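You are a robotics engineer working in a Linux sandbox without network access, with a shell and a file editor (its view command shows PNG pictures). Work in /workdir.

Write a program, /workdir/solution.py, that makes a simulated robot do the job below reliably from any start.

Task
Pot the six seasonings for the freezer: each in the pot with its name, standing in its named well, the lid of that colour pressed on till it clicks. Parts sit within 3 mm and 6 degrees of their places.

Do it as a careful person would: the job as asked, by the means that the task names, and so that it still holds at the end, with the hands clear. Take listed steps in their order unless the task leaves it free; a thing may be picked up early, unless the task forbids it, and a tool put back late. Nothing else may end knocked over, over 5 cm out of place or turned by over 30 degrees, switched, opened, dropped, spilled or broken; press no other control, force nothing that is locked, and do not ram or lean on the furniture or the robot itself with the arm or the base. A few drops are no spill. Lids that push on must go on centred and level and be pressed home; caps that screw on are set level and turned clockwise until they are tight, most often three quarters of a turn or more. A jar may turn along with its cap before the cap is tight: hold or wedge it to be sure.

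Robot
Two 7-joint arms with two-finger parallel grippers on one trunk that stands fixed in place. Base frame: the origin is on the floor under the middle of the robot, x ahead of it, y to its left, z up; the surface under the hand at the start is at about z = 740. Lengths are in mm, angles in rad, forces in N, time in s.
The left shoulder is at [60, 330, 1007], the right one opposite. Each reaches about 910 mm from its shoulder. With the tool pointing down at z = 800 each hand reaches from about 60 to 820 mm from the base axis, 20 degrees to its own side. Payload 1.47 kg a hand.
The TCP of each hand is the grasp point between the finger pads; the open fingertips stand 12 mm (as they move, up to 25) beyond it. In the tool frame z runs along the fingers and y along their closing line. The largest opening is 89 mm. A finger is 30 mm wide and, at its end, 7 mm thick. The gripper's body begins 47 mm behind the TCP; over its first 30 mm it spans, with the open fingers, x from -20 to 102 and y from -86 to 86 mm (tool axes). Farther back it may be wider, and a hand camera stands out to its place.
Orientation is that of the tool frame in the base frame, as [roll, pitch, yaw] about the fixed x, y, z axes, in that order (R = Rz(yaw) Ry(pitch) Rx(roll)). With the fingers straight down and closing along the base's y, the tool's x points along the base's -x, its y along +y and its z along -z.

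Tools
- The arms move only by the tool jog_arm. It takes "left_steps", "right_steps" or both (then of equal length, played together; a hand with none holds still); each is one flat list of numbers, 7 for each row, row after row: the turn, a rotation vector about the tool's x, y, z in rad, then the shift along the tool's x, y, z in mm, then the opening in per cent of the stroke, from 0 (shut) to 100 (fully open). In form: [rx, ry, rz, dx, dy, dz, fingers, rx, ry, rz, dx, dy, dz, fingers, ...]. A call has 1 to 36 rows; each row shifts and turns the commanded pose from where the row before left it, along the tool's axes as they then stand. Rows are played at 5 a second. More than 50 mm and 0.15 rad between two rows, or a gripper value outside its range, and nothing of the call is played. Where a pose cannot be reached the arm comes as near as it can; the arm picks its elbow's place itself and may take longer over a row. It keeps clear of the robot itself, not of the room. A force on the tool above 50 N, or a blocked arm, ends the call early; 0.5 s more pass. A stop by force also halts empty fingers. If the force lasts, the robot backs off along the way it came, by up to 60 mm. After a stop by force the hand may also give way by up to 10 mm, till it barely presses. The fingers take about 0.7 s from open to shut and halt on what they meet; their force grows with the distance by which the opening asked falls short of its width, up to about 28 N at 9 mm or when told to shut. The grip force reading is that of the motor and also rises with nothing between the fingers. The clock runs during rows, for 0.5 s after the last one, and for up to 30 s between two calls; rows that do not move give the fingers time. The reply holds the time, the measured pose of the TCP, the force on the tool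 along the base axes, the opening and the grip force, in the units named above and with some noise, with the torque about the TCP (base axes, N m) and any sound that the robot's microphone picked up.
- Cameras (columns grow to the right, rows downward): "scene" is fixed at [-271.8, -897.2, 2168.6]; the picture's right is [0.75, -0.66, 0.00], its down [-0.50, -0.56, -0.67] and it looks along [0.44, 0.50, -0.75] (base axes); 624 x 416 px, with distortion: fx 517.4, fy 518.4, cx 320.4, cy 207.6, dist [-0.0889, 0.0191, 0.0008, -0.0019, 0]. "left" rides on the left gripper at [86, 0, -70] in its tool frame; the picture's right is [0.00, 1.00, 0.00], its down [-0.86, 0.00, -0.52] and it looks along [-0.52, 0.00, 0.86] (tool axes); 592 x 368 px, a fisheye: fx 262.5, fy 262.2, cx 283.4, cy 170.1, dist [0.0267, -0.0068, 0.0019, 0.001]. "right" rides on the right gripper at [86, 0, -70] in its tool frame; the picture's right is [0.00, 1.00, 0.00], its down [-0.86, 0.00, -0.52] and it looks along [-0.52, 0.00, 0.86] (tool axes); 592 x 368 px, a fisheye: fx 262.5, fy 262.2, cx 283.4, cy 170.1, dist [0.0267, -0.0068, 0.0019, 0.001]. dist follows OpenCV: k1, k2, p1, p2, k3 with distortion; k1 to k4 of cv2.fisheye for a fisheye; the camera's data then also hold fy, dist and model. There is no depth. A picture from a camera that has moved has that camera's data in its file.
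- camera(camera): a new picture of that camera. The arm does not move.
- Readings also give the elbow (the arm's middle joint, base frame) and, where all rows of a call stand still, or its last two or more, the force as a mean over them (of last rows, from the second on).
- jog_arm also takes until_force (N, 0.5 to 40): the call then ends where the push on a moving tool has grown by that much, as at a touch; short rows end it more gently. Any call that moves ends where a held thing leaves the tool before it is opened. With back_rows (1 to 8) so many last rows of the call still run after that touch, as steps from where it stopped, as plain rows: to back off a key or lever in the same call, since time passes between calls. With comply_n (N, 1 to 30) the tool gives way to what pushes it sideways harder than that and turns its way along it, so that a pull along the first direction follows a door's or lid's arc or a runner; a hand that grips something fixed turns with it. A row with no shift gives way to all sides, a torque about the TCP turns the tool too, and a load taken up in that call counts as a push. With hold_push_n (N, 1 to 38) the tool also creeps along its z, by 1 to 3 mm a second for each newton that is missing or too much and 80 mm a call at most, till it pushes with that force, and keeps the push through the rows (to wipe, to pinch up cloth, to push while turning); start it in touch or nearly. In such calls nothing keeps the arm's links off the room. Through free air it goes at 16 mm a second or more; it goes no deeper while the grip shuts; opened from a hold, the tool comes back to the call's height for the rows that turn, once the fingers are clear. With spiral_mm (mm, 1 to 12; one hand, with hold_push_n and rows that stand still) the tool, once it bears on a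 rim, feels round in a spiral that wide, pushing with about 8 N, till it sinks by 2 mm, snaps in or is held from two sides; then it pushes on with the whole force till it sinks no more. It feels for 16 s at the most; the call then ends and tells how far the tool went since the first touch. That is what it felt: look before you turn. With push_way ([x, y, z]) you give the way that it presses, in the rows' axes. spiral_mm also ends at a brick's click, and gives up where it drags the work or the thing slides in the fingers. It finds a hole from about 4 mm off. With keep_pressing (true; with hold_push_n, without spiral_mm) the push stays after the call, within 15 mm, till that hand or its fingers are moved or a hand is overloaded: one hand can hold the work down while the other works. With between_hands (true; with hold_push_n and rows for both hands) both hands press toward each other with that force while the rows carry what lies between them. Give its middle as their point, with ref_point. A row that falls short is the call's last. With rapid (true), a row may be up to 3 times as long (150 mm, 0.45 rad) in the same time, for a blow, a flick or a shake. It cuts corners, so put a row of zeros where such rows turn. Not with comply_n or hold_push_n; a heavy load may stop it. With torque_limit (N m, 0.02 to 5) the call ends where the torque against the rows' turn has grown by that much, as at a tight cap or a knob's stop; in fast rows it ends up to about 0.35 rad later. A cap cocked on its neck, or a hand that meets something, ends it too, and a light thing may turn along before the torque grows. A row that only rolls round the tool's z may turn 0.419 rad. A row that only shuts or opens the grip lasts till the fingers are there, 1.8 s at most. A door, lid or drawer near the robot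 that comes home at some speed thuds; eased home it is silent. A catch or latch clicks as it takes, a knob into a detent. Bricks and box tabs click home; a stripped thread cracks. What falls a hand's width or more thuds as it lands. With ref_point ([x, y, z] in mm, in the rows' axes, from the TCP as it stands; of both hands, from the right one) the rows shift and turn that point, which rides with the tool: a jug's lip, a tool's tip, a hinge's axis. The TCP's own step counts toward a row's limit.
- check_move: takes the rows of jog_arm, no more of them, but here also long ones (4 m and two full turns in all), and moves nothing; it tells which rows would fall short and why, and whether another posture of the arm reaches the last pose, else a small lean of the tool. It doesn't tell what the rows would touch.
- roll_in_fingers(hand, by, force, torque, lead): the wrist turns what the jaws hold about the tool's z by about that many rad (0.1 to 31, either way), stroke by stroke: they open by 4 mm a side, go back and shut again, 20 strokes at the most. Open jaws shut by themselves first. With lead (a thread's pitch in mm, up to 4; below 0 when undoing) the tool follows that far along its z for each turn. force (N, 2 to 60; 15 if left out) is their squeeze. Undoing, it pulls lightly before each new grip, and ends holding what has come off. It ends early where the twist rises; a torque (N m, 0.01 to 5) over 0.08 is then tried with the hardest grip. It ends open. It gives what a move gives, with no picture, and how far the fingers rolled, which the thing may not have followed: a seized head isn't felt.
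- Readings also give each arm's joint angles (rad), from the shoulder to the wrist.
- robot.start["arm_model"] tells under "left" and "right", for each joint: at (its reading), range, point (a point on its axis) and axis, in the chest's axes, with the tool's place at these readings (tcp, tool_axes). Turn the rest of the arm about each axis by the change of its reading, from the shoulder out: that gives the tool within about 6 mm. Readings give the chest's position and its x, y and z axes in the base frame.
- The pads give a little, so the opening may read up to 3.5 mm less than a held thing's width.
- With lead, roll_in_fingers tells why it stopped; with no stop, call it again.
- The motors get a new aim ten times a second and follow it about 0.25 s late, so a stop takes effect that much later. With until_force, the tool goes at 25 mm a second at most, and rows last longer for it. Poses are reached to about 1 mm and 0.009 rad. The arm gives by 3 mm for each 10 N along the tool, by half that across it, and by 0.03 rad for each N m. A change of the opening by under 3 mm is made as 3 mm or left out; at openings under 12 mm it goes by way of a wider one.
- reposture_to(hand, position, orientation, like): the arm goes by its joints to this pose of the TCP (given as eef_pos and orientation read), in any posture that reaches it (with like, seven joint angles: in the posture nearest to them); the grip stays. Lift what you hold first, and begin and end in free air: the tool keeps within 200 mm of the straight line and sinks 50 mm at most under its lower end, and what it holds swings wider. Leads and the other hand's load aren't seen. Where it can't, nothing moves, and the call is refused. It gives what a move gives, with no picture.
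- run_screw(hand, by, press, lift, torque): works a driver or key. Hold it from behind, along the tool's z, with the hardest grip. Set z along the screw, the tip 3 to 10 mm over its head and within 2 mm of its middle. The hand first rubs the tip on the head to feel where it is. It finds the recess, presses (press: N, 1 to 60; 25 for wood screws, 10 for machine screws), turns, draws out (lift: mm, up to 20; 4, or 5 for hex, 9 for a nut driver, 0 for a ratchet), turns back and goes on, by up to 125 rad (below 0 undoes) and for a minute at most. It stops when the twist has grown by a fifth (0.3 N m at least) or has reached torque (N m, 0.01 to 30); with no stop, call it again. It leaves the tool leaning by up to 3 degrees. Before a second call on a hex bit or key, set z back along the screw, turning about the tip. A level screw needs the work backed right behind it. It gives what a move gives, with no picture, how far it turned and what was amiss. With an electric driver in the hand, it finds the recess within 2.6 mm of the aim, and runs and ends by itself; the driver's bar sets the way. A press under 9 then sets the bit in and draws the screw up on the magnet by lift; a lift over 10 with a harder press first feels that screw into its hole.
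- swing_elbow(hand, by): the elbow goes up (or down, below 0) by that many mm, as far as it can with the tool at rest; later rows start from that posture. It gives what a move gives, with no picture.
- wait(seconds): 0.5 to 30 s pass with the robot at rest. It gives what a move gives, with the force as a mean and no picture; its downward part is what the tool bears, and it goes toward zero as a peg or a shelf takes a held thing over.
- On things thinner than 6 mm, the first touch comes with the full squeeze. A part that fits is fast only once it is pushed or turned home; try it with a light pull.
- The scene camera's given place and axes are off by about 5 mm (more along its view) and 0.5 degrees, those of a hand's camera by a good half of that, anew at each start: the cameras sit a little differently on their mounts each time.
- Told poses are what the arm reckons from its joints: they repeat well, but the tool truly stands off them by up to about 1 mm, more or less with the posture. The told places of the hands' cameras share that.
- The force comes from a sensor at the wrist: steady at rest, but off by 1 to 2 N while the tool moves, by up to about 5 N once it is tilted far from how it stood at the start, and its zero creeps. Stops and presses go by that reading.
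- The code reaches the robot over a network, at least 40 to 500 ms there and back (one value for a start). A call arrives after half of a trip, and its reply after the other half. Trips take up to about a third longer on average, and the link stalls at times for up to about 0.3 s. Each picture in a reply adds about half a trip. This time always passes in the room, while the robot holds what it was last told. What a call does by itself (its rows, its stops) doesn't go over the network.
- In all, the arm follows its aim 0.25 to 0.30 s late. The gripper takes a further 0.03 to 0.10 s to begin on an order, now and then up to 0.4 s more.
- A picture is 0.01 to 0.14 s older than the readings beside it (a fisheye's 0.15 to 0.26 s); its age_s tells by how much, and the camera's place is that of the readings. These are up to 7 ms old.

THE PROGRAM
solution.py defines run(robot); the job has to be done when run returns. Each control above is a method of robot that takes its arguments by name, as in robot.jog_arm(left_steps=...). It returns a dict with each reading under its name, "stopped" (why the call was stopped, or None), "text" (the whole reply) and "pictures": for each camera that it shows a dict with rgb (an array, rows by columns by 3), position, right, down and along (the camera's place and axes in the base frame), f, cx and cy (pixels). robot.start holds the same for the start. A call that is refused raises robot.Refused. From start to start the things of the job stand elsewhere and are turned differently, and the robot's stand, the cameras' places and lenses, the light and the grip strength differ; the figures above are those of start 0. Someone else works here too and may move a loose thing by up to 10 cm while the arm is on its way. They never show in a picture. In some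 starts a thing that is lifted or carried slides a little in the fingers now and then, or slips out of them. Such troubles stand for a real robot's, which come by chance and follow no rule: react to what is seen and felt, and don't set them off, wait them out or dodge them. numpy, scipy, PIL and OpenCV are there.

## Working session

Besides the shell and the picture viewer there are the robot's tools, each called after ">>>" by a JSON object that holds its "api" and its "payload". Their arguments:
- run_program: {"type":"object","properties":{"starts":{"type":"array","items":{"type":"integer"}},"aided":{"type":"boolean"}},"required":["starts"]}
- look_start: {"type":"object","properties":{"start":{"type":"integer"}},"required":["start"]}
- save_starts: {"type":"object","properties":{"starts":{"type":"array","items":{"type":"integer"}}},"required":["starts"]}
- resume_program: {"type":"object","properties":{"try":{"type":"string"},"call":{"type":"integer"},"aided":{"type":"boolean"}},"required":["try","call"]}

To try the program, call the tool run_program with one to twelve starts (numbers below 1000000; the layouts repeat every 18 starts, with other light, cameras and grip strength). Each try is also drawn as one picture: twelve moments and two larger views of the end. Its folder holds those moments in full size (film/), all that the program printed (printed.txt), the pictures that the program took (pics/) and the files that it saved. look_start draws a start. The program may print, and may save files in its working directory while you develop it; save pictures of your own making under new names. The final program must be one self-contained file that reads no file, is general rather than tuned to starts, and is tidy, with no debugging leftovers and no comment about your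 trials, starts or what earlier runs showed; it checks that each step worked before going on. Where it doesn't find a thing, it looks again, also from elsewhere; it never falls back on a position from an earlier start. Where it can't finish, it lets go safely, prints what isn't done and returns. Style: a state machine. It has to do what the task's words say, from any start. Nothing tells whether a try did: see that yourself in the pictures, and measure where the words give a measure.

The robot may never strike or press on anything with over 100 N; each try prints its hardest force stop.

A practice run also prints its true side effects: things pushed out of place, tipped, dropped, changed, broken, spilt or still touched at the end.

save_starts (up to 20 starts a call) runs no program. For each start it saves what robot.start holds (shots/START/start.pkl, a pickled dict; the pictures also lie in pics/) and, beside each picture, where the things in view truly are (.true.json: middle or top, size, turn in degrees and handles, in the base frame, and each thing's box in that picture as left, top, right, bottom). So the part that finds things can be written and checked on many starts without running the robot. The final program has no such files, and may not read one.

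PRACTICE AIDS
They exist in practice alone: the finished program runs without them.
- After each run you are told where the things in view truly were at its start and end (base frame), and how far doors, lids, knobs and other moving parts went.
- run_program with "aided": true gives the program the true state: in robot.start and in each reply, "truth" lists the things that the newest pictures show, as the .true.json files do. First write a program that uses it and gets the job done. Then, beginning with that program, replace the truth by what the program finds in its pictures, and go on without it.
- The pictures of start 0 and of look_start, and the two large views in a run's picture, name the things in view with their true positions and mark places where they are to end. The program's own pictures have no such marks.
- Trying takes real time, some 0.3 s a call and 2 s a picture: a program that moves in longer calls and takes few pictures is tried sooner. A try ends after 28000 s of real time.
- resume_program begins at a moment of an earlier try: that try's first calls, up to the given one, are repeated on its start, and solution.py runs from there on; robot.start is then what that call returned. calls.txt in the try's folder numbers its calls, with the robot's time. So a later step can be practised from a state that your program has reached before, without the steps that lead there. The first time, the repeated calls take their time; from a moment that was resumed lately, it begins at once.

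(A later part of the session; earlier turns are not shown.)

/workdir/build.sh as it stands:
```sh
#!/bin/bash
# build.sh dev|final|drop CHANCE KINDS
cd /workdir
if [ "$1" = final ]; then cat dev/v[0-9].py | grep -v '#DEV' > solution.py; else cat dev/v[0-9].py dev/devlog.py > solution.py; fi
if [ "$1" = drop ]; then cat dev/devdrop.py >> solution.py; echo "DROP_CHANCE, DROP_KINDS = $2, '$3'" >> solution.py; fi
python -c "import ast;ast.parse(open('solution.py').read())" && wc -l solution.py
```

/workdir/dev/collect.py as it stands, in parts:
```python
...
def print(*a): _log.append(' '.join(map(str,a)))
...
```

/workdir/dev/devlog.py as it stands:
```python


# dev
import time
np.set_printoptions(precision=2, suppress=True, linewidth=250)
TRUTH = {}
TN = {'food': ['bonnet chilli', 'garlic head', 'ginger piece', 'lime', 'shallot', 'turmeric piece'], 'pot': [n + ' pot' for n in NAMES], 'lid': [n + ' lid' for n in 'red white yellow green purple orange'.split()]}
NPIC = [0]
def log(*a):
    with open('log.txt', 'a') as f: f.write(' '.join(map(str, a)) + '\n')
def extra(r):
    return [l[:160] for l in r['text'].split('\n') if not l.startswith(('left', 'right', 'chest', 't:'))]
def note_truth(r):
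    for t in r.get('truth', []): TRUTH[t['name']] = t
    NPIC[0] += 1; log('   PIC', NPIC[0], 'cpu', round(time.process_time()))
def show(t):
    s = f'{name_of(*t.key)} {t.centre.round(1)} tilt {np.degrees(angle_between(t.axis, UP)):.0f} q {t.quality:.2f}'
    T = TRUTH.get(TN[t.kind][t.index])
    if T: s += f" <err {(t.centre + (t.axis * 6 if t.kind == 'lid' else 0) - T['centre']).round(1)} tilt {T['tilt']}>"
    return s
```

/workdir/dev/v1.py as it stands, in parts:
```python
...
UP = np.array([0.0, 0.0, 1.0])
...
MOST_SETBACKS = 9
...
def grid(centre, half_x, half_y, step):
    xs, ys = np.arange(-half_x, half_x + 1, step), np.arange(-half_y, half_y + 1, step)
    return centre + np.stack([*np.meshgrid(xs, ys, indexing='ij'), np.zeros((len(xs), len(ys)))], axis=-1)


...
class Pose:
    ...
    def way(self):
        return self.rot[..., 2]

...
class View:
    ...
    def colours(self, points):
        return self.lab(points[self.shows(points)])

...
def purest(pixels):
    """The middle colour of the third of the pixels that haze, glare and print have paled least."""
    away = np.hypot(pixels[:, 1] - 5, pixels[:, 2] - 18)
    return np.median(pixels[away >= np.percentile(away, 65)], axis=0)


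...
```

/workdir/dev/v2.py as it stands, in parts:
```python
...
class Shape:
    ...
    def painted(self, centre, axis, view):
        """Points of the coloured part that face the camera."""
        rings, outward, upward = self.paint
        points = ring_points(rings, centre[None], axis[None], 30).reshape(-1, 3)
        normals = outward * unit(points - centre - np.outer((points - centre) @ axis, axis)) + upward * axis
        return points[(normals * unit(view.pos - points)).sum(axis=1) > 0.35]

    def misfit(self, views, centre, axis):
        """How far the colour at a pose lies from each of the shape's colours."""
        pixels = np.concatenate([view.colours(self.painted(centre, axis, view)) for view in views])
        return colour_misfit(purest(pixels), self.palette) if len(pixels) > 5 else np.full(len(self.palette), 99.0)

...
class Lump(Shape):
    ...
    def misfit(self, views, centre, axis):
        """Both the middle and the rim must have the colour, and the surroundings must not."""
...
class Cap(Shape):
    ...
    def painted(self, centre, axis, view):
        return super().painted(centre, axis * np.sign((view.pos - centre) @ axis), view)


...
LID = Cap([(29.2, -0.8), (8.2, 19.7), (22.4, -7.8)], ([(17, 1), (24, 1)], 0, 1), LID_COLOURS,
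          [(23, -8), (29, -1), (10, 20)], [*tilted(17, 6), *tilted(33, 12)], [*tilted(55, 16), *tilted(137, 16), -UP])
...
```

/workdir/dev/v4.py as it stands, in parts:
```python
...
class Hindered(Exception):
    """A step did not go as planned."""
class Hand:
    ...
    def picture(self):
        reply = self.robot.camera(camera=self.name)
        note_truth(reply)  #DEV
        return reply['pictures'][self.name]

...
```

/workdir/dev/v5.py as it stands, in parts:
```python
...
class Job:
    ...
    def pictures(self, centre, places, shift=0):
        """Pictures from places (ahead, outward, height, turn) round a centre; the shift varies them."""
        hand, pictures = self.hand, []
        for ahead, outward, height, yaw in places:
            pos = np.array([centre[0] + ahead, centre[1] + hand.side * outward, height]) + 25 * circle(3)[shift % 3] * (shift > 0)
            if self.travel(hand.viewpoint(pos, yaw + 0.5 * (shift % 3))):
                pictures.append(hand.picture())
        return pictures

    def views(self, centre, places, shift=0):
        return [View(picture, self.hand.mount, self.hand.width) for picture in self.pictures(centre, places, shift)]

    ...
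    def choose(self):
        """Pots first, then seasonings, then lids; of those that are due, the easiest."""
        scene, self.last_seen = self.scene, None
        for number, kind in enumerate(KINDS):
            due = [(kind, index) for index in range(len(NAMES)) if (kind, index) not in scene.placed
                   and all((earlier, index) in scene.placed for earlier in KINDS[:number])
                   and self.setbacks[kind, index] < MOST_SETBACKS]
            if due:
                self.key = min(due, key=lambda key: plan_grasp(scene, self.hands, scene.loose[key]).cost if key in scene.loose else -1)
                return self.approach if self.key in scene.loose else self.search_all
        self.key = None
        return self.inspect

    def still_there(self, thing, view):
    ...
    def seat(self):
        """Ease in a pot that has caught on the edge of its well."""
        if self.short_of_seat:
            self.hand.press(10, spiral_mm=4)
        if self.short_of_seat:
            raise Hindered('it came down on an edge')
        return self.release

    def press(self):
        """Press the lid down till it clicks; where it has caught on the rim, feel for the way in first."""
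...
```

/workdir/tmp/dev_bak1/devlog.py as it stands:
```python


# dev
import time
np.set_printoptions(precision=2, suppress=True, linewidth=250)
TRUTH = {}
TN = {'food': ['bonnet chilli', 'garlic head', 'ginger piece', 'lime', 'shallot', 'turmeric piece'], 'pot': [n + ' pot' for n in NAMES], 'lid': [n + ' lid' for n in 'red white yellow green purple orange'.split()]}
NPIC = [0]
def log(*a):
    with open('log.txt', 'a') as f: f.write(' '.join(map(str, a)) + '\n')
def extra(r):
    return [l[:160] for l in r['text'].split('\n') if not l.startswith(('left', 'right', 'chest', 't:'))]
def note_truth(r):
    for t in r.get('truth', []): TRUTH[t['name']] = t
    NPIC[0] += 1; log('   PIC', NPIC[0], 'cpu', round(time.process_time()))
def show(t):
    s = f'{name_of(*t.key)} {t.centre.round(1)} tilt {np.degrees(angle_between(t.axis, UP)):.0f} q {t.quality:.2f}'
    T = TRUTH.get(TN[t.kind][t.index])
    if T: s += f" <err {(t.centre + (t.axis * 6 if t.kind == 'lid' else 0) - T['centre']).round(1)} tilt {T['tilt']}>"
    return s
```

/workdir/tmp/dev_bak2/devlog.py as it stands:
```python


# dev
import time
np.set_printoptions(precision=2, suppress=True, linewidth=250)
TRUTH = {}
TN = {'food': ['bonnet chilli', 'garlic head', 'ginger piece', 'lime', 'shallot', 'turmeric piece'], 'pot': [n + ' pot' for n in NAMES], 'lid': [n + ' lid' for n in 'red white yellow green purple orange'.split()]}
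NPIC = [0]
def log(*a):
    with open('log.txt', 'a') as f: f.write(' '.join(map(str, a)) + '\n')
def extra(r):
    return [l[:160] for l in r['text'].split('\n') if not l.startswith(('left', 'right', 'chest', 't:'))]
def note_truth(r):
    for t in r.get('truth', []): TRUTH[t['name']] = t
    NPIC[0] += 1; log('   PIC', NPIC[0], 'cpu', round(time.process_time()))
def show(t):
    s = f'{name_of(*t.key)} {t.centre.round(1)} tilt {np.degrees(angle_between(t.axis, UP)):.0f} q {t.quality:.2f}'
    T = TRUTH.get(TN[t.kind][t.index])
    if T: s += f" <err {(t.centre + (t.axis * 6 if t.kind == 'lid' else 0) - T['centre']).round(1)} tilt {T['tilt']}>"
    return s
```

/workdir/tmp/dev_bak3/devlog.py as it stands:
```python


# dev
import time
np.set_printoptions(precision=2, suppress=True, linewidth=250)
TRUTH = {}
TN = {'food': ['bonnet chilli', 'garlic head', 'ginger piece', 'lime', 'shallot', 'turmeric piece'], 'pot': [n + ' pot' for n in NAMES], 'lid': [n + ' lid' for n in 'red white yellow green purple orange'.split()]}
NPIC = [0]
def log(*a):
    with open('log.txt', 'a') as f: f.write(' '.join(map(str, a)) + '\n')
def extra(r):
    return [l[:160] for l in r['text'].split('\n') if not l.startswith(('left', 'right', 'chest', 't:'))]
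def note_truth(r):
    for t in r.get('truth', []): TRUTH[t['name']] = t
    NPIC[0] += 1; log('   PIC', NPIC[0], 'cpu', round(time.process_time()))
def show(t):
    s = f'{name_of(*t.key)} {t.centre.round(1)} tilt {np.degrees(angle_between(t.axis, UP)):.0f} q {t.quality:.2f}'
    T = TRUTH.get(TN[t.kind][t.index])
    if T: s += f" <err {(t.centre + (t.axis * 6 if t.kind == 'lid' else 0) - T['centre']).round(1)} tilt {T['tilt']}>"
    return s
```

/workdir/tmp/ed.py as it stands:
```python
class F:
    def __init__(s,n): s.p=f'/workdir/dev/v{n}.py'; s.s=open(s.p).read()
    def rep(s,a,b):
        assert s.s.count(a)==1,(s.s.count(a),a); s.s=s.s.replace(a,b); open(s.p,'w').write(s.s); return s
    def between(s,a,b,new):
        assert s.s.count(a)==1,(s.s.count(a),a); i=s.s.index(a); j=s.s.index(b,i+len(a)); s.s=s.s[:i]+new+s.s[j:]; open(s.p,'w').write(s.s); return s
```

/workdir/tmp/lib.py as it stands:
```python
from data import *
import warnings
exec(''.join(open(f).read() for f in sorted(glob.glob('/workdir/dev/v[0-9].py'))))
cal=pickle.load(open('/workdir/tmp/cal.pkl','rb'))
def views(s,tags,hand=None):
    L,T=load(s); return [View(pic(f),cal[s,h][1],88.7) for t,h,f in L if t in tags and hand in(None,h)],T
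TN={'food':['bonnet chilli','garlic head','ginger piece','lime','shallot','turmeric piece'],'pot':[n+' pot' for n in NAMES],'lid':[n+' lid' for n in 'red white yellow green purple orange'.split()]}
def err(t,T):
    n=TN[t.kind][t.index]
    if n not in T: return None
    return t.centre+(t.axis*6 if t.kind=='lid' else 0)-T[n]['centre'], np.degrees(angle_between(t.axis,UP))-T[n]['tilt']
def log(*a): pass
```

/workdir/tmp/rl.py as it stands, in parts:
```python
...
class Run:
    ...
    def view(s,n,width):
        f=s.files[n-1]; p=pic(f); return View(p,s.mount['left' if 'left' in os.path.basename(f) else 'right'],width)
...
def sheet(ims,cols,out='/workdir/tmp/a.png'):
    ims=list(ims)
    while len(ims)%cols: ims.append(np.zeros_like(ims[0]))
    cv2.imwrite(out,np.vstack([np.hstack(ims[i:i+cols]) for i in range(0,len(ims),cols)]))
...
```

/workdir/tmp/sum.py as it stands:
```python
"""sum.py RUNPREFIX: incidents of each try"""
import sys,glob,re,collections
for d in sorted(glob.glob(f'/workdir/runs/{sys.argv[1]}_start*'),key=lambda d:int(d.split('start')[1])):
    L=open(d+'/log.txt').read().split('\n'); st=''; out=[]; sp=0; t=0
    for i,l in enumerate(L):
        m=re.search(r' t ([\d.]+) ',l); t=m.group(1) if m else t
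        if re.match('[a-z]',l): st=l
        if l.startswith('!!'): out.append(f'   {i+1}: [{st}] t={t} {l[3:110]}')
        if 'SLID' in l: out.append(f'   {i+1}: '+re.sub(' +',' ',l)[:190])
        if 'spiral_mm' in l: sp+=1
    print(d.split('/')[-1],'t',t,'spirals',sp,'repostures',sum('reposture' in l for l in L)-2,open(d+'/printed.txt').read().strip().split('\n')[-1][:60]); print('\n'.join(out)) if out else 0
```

```bash
cd /workdir/tmp && cat > e4.py <<'E'
from ed import F
F(5).rep('''        """Ease in a pot that has caught on the edge of its well."""
        if self.short_of_seat:
            self.hand.press(10, spiral_mm=4)
        if self.short_of_seat:
''','''        """Ease in a pot that has caught on the edge of its well: let it slide in, or else feel for the way."""
        for how in ({'comply_n': 2}, {'spiral_mm': 4}):
            if self.short_of_seat:
                self.hand.press(9, **how)
        if self.short_of_seat:
''').rep('''                pictures.append(hand.picture())
        return pictures
''','''                pictures.append(hand.picture())
        if not pictures:
            raise Hindered('there is no place to look from')
        return pictures
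''').rep('''        self.key = None
        return self.inspect
''','''        self.key = None
        return self.inspect if self.setbacks[None] < MOST_SETBACKS else self.finish
''')
E
python e4.py; cd ..; ./build.sh dev
```

```text
1495 solution.py
```

>>> {"api": "run_program", "payload": {"starts": [43,44,45,46,47,48,49,50,53,56]}}

```text
start 43: the program ran to its end; ended at 646 s after 447 calls; force stops 0; side effects: none; picture: runs/021_start43/film.png
truly, at the start (base frame, mm): cold rack middle [513.0, -4.0, 768.0], turned -88.0 degrees; chilli pot middle [565.0, 190.0, 777.0], turned -7.0 degrees; garlic head middle [688.0, 18.0, 769.0], turned -91.0 degrees; ginger pot middle [469.0, 199.0, 777.0], turned 125.0 degrees; garlic pot middle [404.0, 421.0, 777.0], turned 143.0 degrees; ginger piece middle [677.0, 74.0, 761.0], turned -36.0 degrees; lime pot middle [343.0, 295.0, 766.0], turned 89.0 degrees; shallot pot middle [564.0, 370.0, 777.0], turned -1.0 degrees; bonnet chilli middle [690.0, 210.0, 766.0], turned 91.0 degrees; shallot middle [677.0, 152.0, 768.0], turned 11.0 degrees; turmeric pot middle [652.0, 370.0, 777.0], turned -125.0 degrees; turmeric piece middle [646.0, -53.0, 760.0], turned -22.0 degrees; lime middle [690.0, -229.0, 769.0], turned -11.0 degrees; red lid middle [456.0, -335.0, 766.0], turned 31.0 degrees; yellow lid middle [422.0, -220.0, 766.0], turned 165.0 degrees; green lid middle [484.0, -457.0, 760.0], turned 65.0 degrees
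truly, at the end (base frame, mm): cold rack middle [514.0, -4.0, 768.0], turned -88.0 degrees; chilli pot middle [563.0, 86.0, 793.0], turned 4.0 degrees; garlic head middle [567.0, 1.0, 789.0], turned -91.0 degrees; ginger pot middle [570.0, -89.0, 793.0], turned 95.0 degrees; garlic pot middle [566.0, -1.0, 793.0], turned 95.0 degrees; ginger piece middle [570.0, -94.0, 781.0], turned -42.0 degrees; lime pot middle [468.0, 82.0, 793.0], turned 91.0 degrees; shallot pot middle [472.0, -6.0, 793.0], turned -16.0 degrees; bonnet chilli middle [569.0, 88.0, 786.0], turned 75.0 degrees; shallot middle [471.0, 0.0, 788.0], turned -11.0 degrees; turmeric pot middle [476.0, -93.0, 793.0], turned -177.0 degrees; turmeric piece middle [475.0, -89.0, 780.0], turned -37.0 degrees; lime middle [468.0, 80.0, 789.0], turned 17.0 degrees; red lid middle [563.0, 86.0, 826.0], turned 73.0 degrees; yellow lid middle [570.0, -89.0, 826.0], turned 177.0 degrees; white lid middle [566.0, -1.0, 826.0], turned -121.0 degrees
All six seasonings are potted, in their wells, with their lids on.

start 44: the program ran to its end; ended at 1543 s after 895 calls; force stops 0; side effects: none; picture: runs/021_start44/film.png
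truly, at the start (base frame, mm): cold rack middle [530.0, 7.0, 768.0], turned -90.0 degrees; chilli pot middle [558.0, 217.0, 777.0], turned -90.0 degrees; garlic head middle [624.0, -391.0, 769.0], turned -93.0 degrees; ginger pot middle [508.0, 299.0, 777.0], turned 50.0 degrees; garlic pot middle [426.0, 417.0, 777.0], turned 102.0 degrees; ginger piece middle [694.0, 77.0, 761.0], turned -40.0 degrees; lime pot middle [440.0, 208.0, 777.0], turned 107.0 degrees; shallot pot middle [553.0, 461.0, 771.0], turned -174.0 degrees; bonnet chilli middle [646.0, 244.0, 766.0], turned -170.0 degrees; shallot middle [699.0, 157.0, 768.0], turned 9.0 degrees; turmeric pot middle [648.0, 375.0, 777.0], turned 117.0 degrees; turmeric piece middle [764.0, -48.0, 748.0], turned 45.0 degrees; lime middle [698.0, -225.0, 769.0], turned -13.0 degrees; red lid middle [480.0, -175.0, 766.0], turned 99.0 degrees; yellow lid middle [718.0, -301.0, 766.0], turned -151.0 degrees; green lid middle [708.0, -143.0, 768.0], turned 113.0 degrees
truly, at the end (base frame, mm): cold rack middle [530.0, 7.0, 768.0], turned -90.0 degrees; chilli pot middle [581.0, 95.0, 793.0], turned -89.0 degrees; garlic head middle [576.0, 9.0, 789.0], turned -44.0 degrees; ginger pot middle [583.0, -80.0, 793.0], turned 65.0 degrees; garlic pot middle [582.0, 7.0, 793.0], turned 57.0 degrees; ginger piece middle [584.0, -73.0, 781.0], turned -64.0 degrees; lime pot middle [488.0, 95.0, 793.0], turned 107.0 degrees; shallot pot middle [489.0, 7.0, 793.0], turned 141.0 degrees; shallot middle [492.0, 12.0, 788.0], turned 2.0 degrees; turmeric pot middle [489.0, -81.0, 793.0], turned 71.0 degrees; turmeric piece middle [494.0, -75.0, 780.0], turned 33.0 degrees; lime middle [484.0, 99.0, 789.0], turned 15.0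 degrees; red lid middle [581.0, 95.0, 826.0], turned 129.0 degrees; yellow lid middle [718.0, -301.0, 766.0], turned -151.0 degrees; green lid middle [488.0, 95.0, 826.0], turned 149.0 degrees; white lid middle [545.0, -468.0, 754.0], turned -28.0 degrees
garlic: it is not in its place
garlic: not found
garlic: not found
garlic: not found
garlic: the fingers did not shut on it
garlic: it is no longer where it was seen
ginger lid: it is no longer where it was seen
ginger lid: not found
ginger lid: not found
ginger lid: not found
ginger lid: not found
lime lid: the fingers did not shut on it
Not in place: garlic, garlic lid, ginger lid

start 45: the program ran to its end; ended at 619 s after 403 calls; force stops 0; side effects: none; picture: runs/021_start45/film.png
truly, at the start (base frame, mm): cold rack middle [399.0, 91.0, 768.0], turned -92.0 degrees; chilli pot middle [303.0, 286.0, 777.0], turned -14.0 degrees; garlic head middle [499.0, -111.0, 769.0], turned 107.0 degrees; ginger pot middle [434.0, 517.0, 777.0], turned 174.0 degrees; garlic pot middle [349.0, 535.0, 773.0], turned -24.0 degrees; ginger piece middle [566.0, 155.0, 761.0], turned -42.0 degrees; lime pot middle [422.0, 391.0, 777.0], turned -39.0 degrees; shallot pot middle [609.0, 391.0, 777.0], turned 95.0 degrees; bonnet chilli middle [513.0, 457.0, 766.0], turned -53.0 degrees; shallot middle [573.0, 234.0, 768.0], turned 7.0 degrees; turmeric pot middle [310.0, 398.0, 777.0], turned 117.0 degrees; turmeric piece middle [508.0, 319.0, 760.0], turned -44.0 degrees; lime middle [559.0, -147.0, 769.0], turned -16.0 degrees; red lid middle [331.0, -206.0, 766.0], turned -92.0 degrees; yellow lid middle [333.0, -118.0, 766.0], turned -92.0 degrees; green lid middle [586.0, -49.0, 768.0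], turned -76.0 degrees
truly, at the end (base frame, mm): cold rack middle [399.0, 91.0, 768.0], turned -92.0 degrees; chilli pot middle [454.0, 177.0, 793.0], turned -30.0 degrees; ginger pot middle [450.0, 1.0, 793.0], turned 117.0 degrees; garlic pot middle [452.0, 89.0, 793.0], turned -85.0 degrees; ginger piece middle [452.0, 8.0, 786.0], turned -43.0 degrees; lime pot middle [360.0, 180.0, 793.0], turned -68.0 degrees; shallot pot middle [358.0, 92.0, 793.0], turned 68.0 degrees; shallot middle [352.0, 89.0, 788.0], turned -16.0 degrees; turmeric pot middle [355.0, 4.0, 793.0], turned 59.0 degrees; turmeric piece middle [360.0, -1.0, 780.0], turned -96.0 degrees; red lid middle [454.0, 177.0, 826.0], turned -45.0 degrees; yellow lid middle [450.0, 1.0, 826.0], turned -75.0 degrees; green lid middle [360.0, 180.0, 826.0], turned -44.0 degrees; white lid middle [452.0, 89.0, 826.0], turned 112.0 degrees; purple lid middle [358.0, 92.0, 826.0], turned 109.0 degrees; orange lid middle [355.0, 4.0, 826.0], turned -149.0 degrees
All six seasonings are potted, in their wells, with their lids on.

start 46: the program ran to its end; ended at 606 s after 399 calls; force stops 0; side effects: none; picture: runs/021_start46/film.png
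truly, at the start (base frame, mm): cold rack middle [540.0, 91.0, 768.0], turned -91.0 degrees; chilli pot middle [595.0, 349.0, 777.0], turned 118.0 degrees; garlic head middle [678.0, -53.0, 769.0], turned -146.0 degrees; ginger pot middle [737.0, 427.0, 777.0], turned 29.0 degrees; garlic pot middle [493.0, 536.0, 773.0], turned -159.0 degrees; ginger piece middle [706.0, 157.0, 761.0], turned -42.0 degrees; lime pot middle [483.0, 302.0, 777.0], turned -91.0 degrees; shallot pot middle [627.0, 486.0, 777.0], turned -176.0 degrees; bonnet chilli middle [722.0, 286.0, 767.0], turned -152.0 degrees; shallot middle [713.0, 237.0, 768.0], turned 8.0 degrees; turmeric pot middle [438.0, 401.0, 777.0], turned -161.0 degrees; turmeric piece middle [745.0, 35.0, 760.0], turned 98.0 degrees; lime middle [703.0, -145.0, 769.0], turned -15.0 degrees; red lid middle [764.0, -226.0, 763.0], turned -109.0 degrees; yellow lid middle [491.0, -203.0, 766.0], turned 43.0 degrees; green lid middle [671.0, -238.0, 766.0], turned -18.0 degrees
truly, at the end (base frame, mm): cold rack middle [540.0, 91.0, 768.0], turned -91.0 degrees; chilli pot middle [594.0, 178.0, 793.0], turned 103.0 degrees; ginger pot middle [591.0, 2.0, 793.0], turned 0.0 degrees; garlic pot middle [593.0, 90.0, 793.0], turned 142.0 degrees; ginger piece middle [589.0, 9.0, 783.0], turned -62.0 degrees; lime pot middle [500.0, 180.0, 793.0], turned -106.0 degrees; shallot pot middle [499.0, 92.0, 793.0], turned 138.0 degrees; turmeric pot middle [497.0, 4.0, 793.0], turned 155.0 degrees; turmeric piece middle [496.0, 4.0, 780.0], turned 78.0 degrees; lime middle [499.0, 176.0, 788.0], turned 21.0 degrees; red lid middle [594.0, 178.0, 826.0], turned -66.0 degrees; yellow lid middle [591.0, 2.0, 826.0], turned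 60.0 degrees; green lid middle [500.0, 180.0, 826.0], turned -61.0 degrees; white lid middle [593.0, 90.0, 826.0], turned 45.0 degrees; purple lid middle [499.0, 92.0, 826.0], turned -30.0 degrees; orange lid middle [497.0, 4.0, 826.0], turned -161.0 degrees
All six seasonings are potted, in their wells, with their lids on.

start 47: the program ran to its end; ended at 623 s after 382 calls; force stops 0; side effects: none; picture: runs/021_start47/film.png
truly, at the start (base frame, mm): cold rack middle [486.0, 78.0, 768.0], turned -88.0 degrees; chilli pot middle [394.0, 476.0, 777.0], turned -102.0 degrees; garlic head middle [518.0, -91.0, 769.0], turned 172.0 degrees; ginger pot middle [491.0, 406.0, 777.0], turned 78.0 degrees; garlic pot middle [495.0, 536.0, 770.0], turned 101.0 degrees; ginger piece middle [649.0, 151.0, 761.0], turned -39.0 degrees; lime pot middle [391.0, 292.0, 777.0], turned -27.0 degrees; shallot pot middle [646.0, 426.0, 777.0], turned 109.0 degrees; bonnet chilli middle [634.0, 37.0, 766.0], turned 137.0 degrees; shallot middle [652.0, 231.0, 768.0], turned 11.0 degrees; turmeric pot middle [402.0, 387.0, 777.0], turned 105.0 degrees; turmeric piece middle [687.0, 27.0, 760.0], turned -86.0 degrees; lime middle [659.0, -150.0, 769.0], turned -12.0 degrees; red lid middle [434.0, -221.0, 766.0], turned -88.0 degrees; yellow lid middle [431.0, -134.0, 766.0], turned -88.0 degrees; green lid middle [519.0, -334.0, 766.0], turned 110.0 degrees
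truly, at the end (base frame, mm): cold rack middle [486.0, 78.0, 768.0], turned -88.0 degrees; chilli pot middle [536.0, 167.0, 793.0], turned -152.0 degrees; ginger pot middle [541.0, -9.0, 793.0], turned 34.0 degrees; garlic pot middle [539.0, 80.0, 793.0], turned 56.0 degrees; ginger piece middle [539.0, -8.0, 781.0], turned -60.0 degrees; lime pot middle [442.0, 165.0, 793.0], turned -27.0 degrees; shallot pot middle [445.0, 77.0, 793.0], turned 64.0 degrees; turmeric pot middle [447.0, -10.0, 793.0], turned 74.0 degrees; turmeric piece middle [443.0, -2.0, 780.0], turned -110.0 degrees; lime middle [440.0, 161.0, 788.0], turned 24.0 degrees; red lid middle [536.0, 167.0, 826.0], turned -45.0 degrees; yellow lid middle [541.0, -9.0, 826.0], turned -74.0 degrees; green lid middle [442.0, 165.0, 826.0], turned 169.0 degrees; white lid middle [539.0, 80.0, 826.0], turned 109.0 degrees; purple lid middle [445.0, 77.0, 826.0], turned 81.0 degrees; orange lid middle [447.0, -10.0, 826.0], turned 99.0 degrees
All six seasonings are potted, in their wells, with their lids on.

start 48: the program ran to its end; ended at 701 s after 443 calls; force stops 0; side effects: none; picture: runs/021_start48/film.png
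truly, at the start (base frame, mm): cold rack middle [526.0, 45.0, 768.0], turned -93.0 degrees; chilli pot middle [565.0, 254.0, 777.0], turned -93.0 degrees; garlic head middle [636.0, -303.0, 769.0], turned -22.0 degrees; ginger pot middle [697.0, 437.0, 777.0], turned 46.0 degrees; garlic pot middle [526.0, 503.0, 765.0], turned 94.0 degrees; ginger piece middle [694.0, 107.0, 761.0], turned -43.0 degrees; lime pot middle [405.0, 234.0, 772.0], turned 177.0 degrees; shallot pot middle [654.0, 351.0, 777.0], turned -5.0 degrees; bonnet chilli middle [621.0, 446.0, 766.0], turned -11.0 degrees; shallot middle [702.0, 186.0, 768.0], turned 7.0 degrees; turmeric pot middle [441.0, 357.0, 777.0], turned -120.0 degrees; turmeric piece middle [696.0, 37.0, 760.0], turned -71.0 degrees; lime middle [682.0, -195.0, 769.0], turned -16.0 degrees; red lid middle [406.0, -272.0, 766.0], turned 26.0 degrees; yellow lid middle [433.0, -152.0, 766.0], turned -63.0 degrees; green lid middle [567.0, -247.0, 766.0], turned -97.0 degrees
truly, at the end (base frame, mm): cold rack middle [526.0, 45.0, 768.0], turned -92.0 degrees; chilli pot middle [582.0, 131.0, 793.0], turned -96.0 degrees; garlic head middle [579.0, 41.0, 789.0], turned 10.0 degrees; ginger pot middle [575.0, -44.0, 793.0], turned 9.0 degrees; garlic pot middle [579.0, 43.0, 793.0], turned 49.0 degrees; lime pot middle [489.0, 135.0, 793.0], turned 135.0 degrees; shallot pot middle [485.0, 48.0, 793.0], turned -46.0 degrees; bonnet chilli middle [586.0, 128.0, 786.0], turned -37.0 degrees; shallot middle [481.0, 47.0, 788.0], turned -14.0 degrees; turmeric pot middle [481.0, -40.0, 793.0], turned -162.0 degrees; turmeric piece middle [487.0, -34.0, 780.0], turned -100.0 degrees; red lid middle [582.0, 131.0, 826.0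], turned 14.0 degrees; yellow lid middle [575.0, -44.0, 826.0], turned -45.0 degrees; green lid middle [489.0, 135.0, 826.0], turned -64.0 degrees; white lid middle [579.0, 43.0, 826.0], turned 145.0 degrees; purple lid middle [485.0, 48.0, 826.0], turned -8.0 degrees
chilli pot: the fingers did not shut on it
ginger lid: the lid did not click
All six seasonings are potted, in their wells, with their lids on.

start 49: the program ran to its end; ended at 606 s after 409 calls; force stops 0; side effects: none; picture: runs/021_start49/film.png
truly, at the start (base frame, mm): cold rack middle [479.0, 21.0, 768.0], turned -90.0 degrees; chilli pot middle [399.0, 310.0, 777.0], turned -115.0 degrees; garlic head middle [718.0, -125.0, 758.0], turned -154.0 degrees; ginger pot middle [509.0, 331.0, 777.0], turned 78.0 degrees; garlic pot middle [661.0, 379.0, 777.0], turned -173.0 degrees; ginger piece middle [644.0, 91.0, 761.0], turned -40.0 degrees; lime pot middle [418.0, 231.0, 777.0], turned -90.0 degrees; shallot pot middle [525.0, 475.0, 771.0], turned -35.0 degrees; bonnet chilli middle [673.0, 230.0, 766.0], turned 104.0 degrees; shallot middle [648.0, 171.0, 768.0], turned 9.0 degrees; turmeric pot middle [372.0, 478.0, 770.0], turned 25.0 degrees; turmeric piece middle [744.0, -3.0, 748.0], turned 176.0 degrees; lime middle [648.0, -211.0, 769.0], turned -13.0 degrees; red lid middle [422.0, -277.0, 766.0], turned -90.0 degrees; yellow lid middle [407.0, -185.0, 766.0], turned -30.0 degrees; green lid middle [571.0, -280.0, 766.0], turned 78.0 degrees
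truly, at the end (base frame, mm): cold rack middle [479.0, 21.0, 768.0], turned -90.0 degrees; chilli pot middle [531.0, 110.0, 793.0], turned -131.0 degrees; garlic head middle [528.0, 19.0, 790.0], turned -137.0 degrees; ginger pot middle [533.0, -67.0, 793.0], turned 45.0 degrees; garlic pot middle [532.0, 21.0, 793.0], turned 141.0 degrees; lime pot middle [437.0, 109.0, 793.0], turned -109.0 degrees; shallot pot middle [438.0, 21.0, 793.0], turned -82.0 degrees; bonnet chilli middle [536.0, 106.0, 786.0], turned 81.0 degrees; shallot middle [436.0, 24.0, 788.0], turned -20.0 degrees; turmeric pot middle [439.0, -67.0, 793.0], turned -52.0 degrees; turmeric piece middle [439.0, -70.0, 779.0], turned -179.0 degrees; lime middle [434.0, 112.0, 788.0], turned 39.0 degrees; red lid middle [531.0, 110.0, 826.0], turned -60.0 degrees; yellow lid middle [533.0, -67.0, 826.0], turned -15.0 degrees; green lid middle [437.0, 109.0, 826.0], turned 123.0 degrees; orange lid middle [439.0, -67.0, 826.0], turned 92.0 degrees
lime pot: the fingers did not shut on it
All six seasonings are potted, in their wells, with their lids on.

start 50: the program ran to its end; ended at 723 s after 439 calls; force stops 0; side effects: none; picture: runs/021_start50/film.png
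truly, at the start (base frame, mm): cold rack middle [482.0, 33.0, 768.0], turned -89.0 degrees; chilli pot middle [523.0, 424.0, 777.0], turned 16.0 degrees; garlic head middle [722.0, -153.0, 758.0], turned 168.0 degrees; ginger pot middle [638.0, 391.0, 777.0], turned -57.0 degrees; garlic pot middle [354.0, 399.0, 773.0], turned 172.0 degrees; ginger piece middle [646.0, 105.0, 761.0], turned -40.0 degrees; lime pot middle [389.0, 231.0, 777.0], turned -30.0 degrees; shallot pot middle [538.0, 337.0, 777.0], turned -71.0 degrees; bonnet chilli middle [684.0, 254.0, 766.0], turned 140.0 degrees; shallot middle [650.0, 184.0, 768.0], turned 10.0 degrees; turmeric pot middle [418.0, 330.0, 777.0], turned -89.0 degrees; turmeric piece middle [698.0, -54.0, 760.0], turned 4.0 degrees; lime middle [652.0, -197.0, 769.0], turned -13.0 degrees; red lid middle [426.0, -305.0, 766.0], turned -179.0 degrees; yellow lid middle [396.0, -196.0, 766.0], turned 141.0 degrees; green lid middle [383.0, -424.0, 757.0], turned 43.0 degrees
truly, at the end (base frame, mm): cold rack middle [482.0, 33.0, 768.0], turned -89.0 degrees; chilli pot middle [533.0, 122.0, 793.0], turned -15.0 degrees; garlic head middle [535.0, 31.0, 790.0], turned -171.0 degrees; ginger pot middle [536.0, -53.0, 793.0], turned -104.0 degrees; garlic pot middle [534.0, 35.0, 793.0], turned -170.0 degrees; ginger piece middle [537.0, -46.0, 781.0], turned -63.0 degrees; lime pot middle [439.0, 121.0, 793.0], turned -16.0 degrees; shallot pot middle [441.0, 33.0, 793.0], turned -119.0 degrees; bonnet chilli middle [534.0, 120.0, 787.0], turned 124.0 degrees; shallot middle [440.0, 35.0, 788.0], turned -21.0 degrees; turmeric pot middle [442.0, -55.0, 793.0], turned -120.0 degrees; turmeric piece middle [438.0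, -53.0, 780.0], turned 13.0 degrees; lime middle [437.0, 116.0, 788.0], turned 23.0 degrees; red lid middle [533.0, 122.0, 826.0], turned -134.0 degrees; yellow lid middle [536.0, -53.0, 826.0], turned 157.0 degrees; green lid middle [439.0, 121.0, 826.0], turned 103.0 degrees
All six seasonings are potted, in their wells, with their lids on.

start 53: the program ran to its end; ended at 596 s after 379 calls; force stops 0; side effects: none; picture: runs/021_start53/film.png
truly, at the start (base frame, mm): cold rack middle [474.0, 87.0, 768.0], turned -91.0 degrees; chilli pot middle [506.0, 297.0, 777.0], turned -91.0 degrees; garlic head middle [635.0, 84.0, 769.0], turned -109.0 degrees; ginger pot middle [718.0, 282.0, 771.0], turned -97.0 degrees; garlic pot middle [353.0, 498.0, 772.0], turned 53.0 degrees; ginger piece middle [642.0, 156.0, 761.0], turned -39.0 degrees; lime pot middle [392.0, 374.0, 777.0], turned 91.0 degrees; shallot pot middle [665.0, 450.0, 777.0], turned -66.0 degrees; bonnet chilli middle [660.0, 375.0, 766.0], turned -155.0 degrees; shallot middle [646.0, 233.0, 768.0], turned 8.0 degrees; turmeric pot middle [518.0, 378.0, 777.0], turned 87.0 degrees; turmeric piece middle [571.0, 284.0, 760.0], turned -121.0 degrees; lime middle [638.0, -148.0, 769.0], turned -15.0 degrees; red lid middle [497.0, -223.0, 766.0], turned -80.0 degrees; yellow lid middle [371.0, -168.0, 766.0], turned -172.0 degrees; green lid middle [664.0, -240.0, 766.0], turned -82.0 degrees
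truly, at the end (base frame, mm): cold rack middle [474.0, 87.0, 768.0], turned -91.0 degrees; chilli pot middle [527.0, 175.0, 793.0], turned -105.0 degrees; garlic head middle [527.0, 92.0, 789.0], turned -112.0 degrees; ginger pot middle [526.0, -2.0, 793.0], turned -126.0 degrees; garlic pot middle [527.0, 87.0, 793.0], turned -8.0 degrees; lime pot middle [433.0, 176.0, 793.0], turned 60.0 degrees; shallot pot middle [433.0, 88.0, 793.0], turned -111.0 degrees; bonnet chilli middle [528.0, 178.0, 786.0], turned 173.0 degrees; turmeric pot middle [432.0, 0.0, 793.0], turned 57.0 degrees; turmeric piece middle [440.0, -3.0, 780.0], turned -179.0 degrees; lime middle [430.0, 172.0, 788.0], turned 21.0 degrees; red lid middle [527.0, 175.0, 826.0], turned -140.0 degrees; yellow lid middle [526.0, -2.0, 826.0], turned -156.0 degrees; green lid middle [433.0, 176.0, 826.0], turned -36.0 degrees; white lid middle [527.0, 87.0, 826.0], turned 172.0 degrees; purple lid middle [433.0, 88.0, 826.0], turned 40.0 degrees
All six seasonings are potted, in their wells, with their lids on.

start 56: the program ran to its end; ended at 867 s after 546 calls; force stops 0; side effects: none; picture: runs/021_start56/film.png
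truly, at the start (base frame, mm): cold rack middle [468.0, -47.0, 768.0], turned 97.0 degrees; chilli pot middle [491.0, 410.0, 773.0], turned -77.0 degrees; garlic head middle [585.0, -371.0, 769.0], turned -31.0 degrees; ginger pot middle [650.0, 342.0, 777.0], turned -147.0 degrees; garlic pot middle [376.0, 270.0, 773.0], turned -12.0 degrees; ginger piece middle [660.0, 32.0, 761.0], turned -42.0 degrees; lime pot middle [401.0, 155.0, 777.0], turned 162.0 degrees; shallot pot middle [490.0, 289.0, 777.0], turned -129.0 degrees; bonnet chilli middle [591.0, 147.0, 766.0], turned -27.0 degrees; shallot middle [666.0, 111.0, 768.0], turned 8.0 degrees; turmeric pot middle [572.0, 259.0, 777.0], turned -93.0 degrees; turmeric piece middle [720.0, -284.0, 751.0], turned -57.0 degrees; lime middle [655.0, -270.0, 769.0], turned -15.0 degrees; red lid middle [556.0, -455.0, 766.0], turned 7.0 degrees; yellow lid middle [372.0, -247.0, 764.0], turned -95.0 degrees; green lid middle [467.0, -416.0, 766.0], turned 121.0 degrees
truly, at the end (base frame, mm): cold rack middle [468.0, -47.0, 768.0], turned 97.0 degrees; chilli pot middle [428.0, -141.0, 793.0], turned -138.0 degrees; garlic head middle [419.0, -53.0, 789.0], turned 18.0 degrees; ginger pot middle [406.0, 34.0, 793.0], turned 170.0 degrees; garlic pot middle [417.0, -53.0, 793.0], turned -40.0 degrees; ginger piece middle [411.0, 31.0, 781.0], turned -50.0 degrees; lime pot middle [521.0, -129.0, 793.0], turned 137.0 degrees; shallot pot middle [511.0, -42.0, 793.0], turned -127.0 degrees; bonnet chilli middle [424.0, -145.0, 786.0], turned -41.0 degrees; shallot middle [507.0, -36.0, 788.0], turned -12.0 degrees; turmeric pot middle [499.0, 46.0, 793.0], turned -122.0 degrees; lime middle [520.0, -135.0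, 789.0], turned 0.0 degrees; red lid middle [428.0, -141.0, 826.0], turned 52.0 degrees; yellow lid middle [406.0, 34.0, 826.0], turned -80.0 degrees; green lid middle [521.0, -129.0, 826.0], turned 157.0 degrees; white lid middle [417.0, -53.0, 826.0], turned -112.0 degrees
shallot pot: it is no longer where it was seen
turmeric: not found
All six seasonings are potted, in their wells, with their lids on.
```

```bash
cd /workdir && python tmp/sum.py 021 | grep -v SLID | cut -c1-150; f=runs/021_start44/log.txt; grep -nE "mount" $f | cut -c1-90; sed -n '46,64p' $f | cut -c1-60 | paste - - ; grep -nE "verify garlic \[|share" $f | cut -c1-130 | head -24; grep -n -A8 "^approach ginger lid" $f | grep -E "PIC|alone|plan" | cut -c1-170
```

```text
021_start43 t 646.2 spirals 0 repostures 1 All six seasonings are potted, in their wells, with their li
021_start44 t 1543.1 spirals 0 repostures 6 Not in place: garlic, garlic lid, ginger lid
   313: [verify garlic] t=345.5 it is not in its place
   372: [search_all garlic] t=437.7 not found
   420: [search_all garlic] t=523.8 not found
   470: [search_all garlic] t=611.1 not found
   533: [grasp garlic] t=728.9 the fingers did not shut on it
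   591: [approach garlic] t=826.4 it is no longer where it was seen
   752: [approach ginger lid] t=988.2 it is no longer where it was seen
   803: [search_all ginger lid] t=1079.3 not found
   846: [search_all ginger lid] t=1169.5 not found
   891: [search_all ginger lid] t=1262.6 not found
   934: [search_all ginger lid] t=1353.7 not found
   983: [grasp lime lid] t=1429.6 the fingers did not shut on it
021_start45 t 618.6 spirals 0 repostures 0 All six seasonings are potted, in their wells, with their li
021_start46 t 606.0 spirals 0 repostures 3 All six seasonings are potted, in their wells, with their li
021_start47 t 623.0 spirals 1 repostures 0 All six seasonings are potted, in their wells, with their li
021_start48 t 701.4 spirals 2 repostures 0 All six seasonings are potted, in their wells, with their li
   77: [grasp chilli pot] t=102.3 the fingers did not shut on it
   528: [press ginger lid] t=532.1 the lid did not click
021_start49 t 606.2 spirals 0 repostures 1 All six seasonings are potted, in their wells, with their li
   108: [grasp lime pot] t=131.2 the fingers did not shut on it
021_start50 t 723.1 spirals 0 repostures 1 All six seasonings are potted, in their wells, with their li
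021_start53 t 596.2 spirals 2 repostures 0 All six seasonings are potted, in their wells, with their li
021_start56 t 866.5 spirals 1 repostures 3 All six seasonings are potted, in their wells, with their li
   168: [approach shallot pot] t=195.3 it is no longer where it was seen
   324: [search_all turmeric] t=358.5 not found
24:   mount [-0.14 -1.12  1.65 -2.04  2.61 -0.33] 0.8451596335858708 Flat(x=np.float64(535
44:   mount [ 1.49 -2.01 -1.15 -0.33  2.43 -1.  ] 0.8425186122356892 Flat(x=np.float64(536
    chilli lid [ 482.  -175.3  761.4] tilt 1 q 1.00	    lime lid [ 710.  -142.2  762.8] tilt 4 q 0.97
    turmeric lid [ 563.4 -202.9  761.4] tilt 1 q 0.90	    garlic lid [ 553.2 -439.9  756.4] tilt 17 q 0.86
    shallot lid [ 418.3 -397.6  758.4] tilt 29 q 0.62	    lime pot [441.1 207.7 778.5] tilt 1 q 0.66
    chilli pot [559.2 216.9 778.6] tilt 1 q 0.61	    shallot pot [552.6 460.  772.7] tilt 16 q 0.58
    turmeric pot [647.4 374.7 778.9] tilt 1 q 0.58	    ginger pot [509.7 298.5 778.3] tilt 1 q 0.51
    garlic pot [426.8 416.7 778.6] tilt 2 q 0.50	    chilli [646.6 243.5 769.3] tilt 0 q 0.69
    lime [ 700.  -224.5  769.9] tilt 0 q 0.55	    shallot [699.  157.1 765.4] tilt 0 q 0.65
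    turmeric [766.8 -47.3 750.3] tilt 0 q 0.54	    garlic [ 626.1 -391.3  766.4] tilt 0 q 0.57
    ginger [695.5  77.4 760.3] tilt 0 q 0.49	choose None
approach garlic pot	
278:   share 0.86
307:   verify garlic [576.5   9.5 785.9] tilt 0 q 0.64 [-6.27  1.93 -0.14] [12.]
308:   share 0.0
311:   verify garlic [577.7   9.1 788.2] tilt 0 q 0.64 [-5.15  1.56  2.19] [16.]
312:   share 0.0
327:   verify garlic [578.3   8.7 787.5] tilt 0 q 0.51 [-5.29  1.08  1.47] [17.]
328:   share 0.01
621:   share 0.86
651:   share 0.91
680:   share 0.99
710:   share 1.0
745-   plan right 1.0 True [ 719.94 -300.59  788.09] [ 0.02 -0.01 -1.  ] 3.44
747-   PIC 146 cpu 138
748-   alone ginger lid [ 719.6 -301.3  761.8] tilt 0 q 0.56 joint turmeric lid [ 719.7 -300.9  761.5] tilt 1 q 0.57
750-   PIC 147 cpu 138
751-   alone ginger lid [ 719.4 -300.7  760.9] tilt 0 q 0.88 joint turmeric lid [ 719.6 -300.7  761.4] tilt 0 q 0.71
```

```bash
cd /workdir/tmp && sed -n '305,311p' ../runs/021_start44/log.txt | grep PIC; cat > q5.py <<'E'
from rl import *
np.set_printoptions(precision=1,suppress=True,linewidth=200)
r=Run('021_start44')
ns=[int(l.split()[1]) for l in r.log[303:311] if 'PIC' in l]
ims=[np.ascontiguousarray(r.view(n,88.7).rgb[:330,40:560,::-1]) for n in (*ns[:2],147,14)]
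sheet(ims,2)
def lch(c): return np.array([c[0],np.hypot(c[1],c[2]),np.degrees(np.arctan2(c[2],c[1]))])
for n in ns:
    v=r.view(n,88.7); print(lch(np.median(v.colours(grid(np.array([576.5,9.5,786]),8,8,1)),axis=0)))
for n in (146,147):
    v=r.view(n,39); c=np.array([719.6,-300.7,761.4]); print(lch(purest(v.colours(LID.painted(c,UP,v)))),LID.misfit([v],c,UP))
E
python q5.py
```

```text
   PIC 42 cpu 47
   PIC 43 cpu 47
[58.7 24.4 56.4]
[52.2 25.1 57.2]
[49.8 53.4 76. ] [ 51.1 109.6  14.6  92.5 178.2   8.4]
[54.8 57.3 76.1] [ 56.3 124.   14.5 105.9 195.4   9.1]
```

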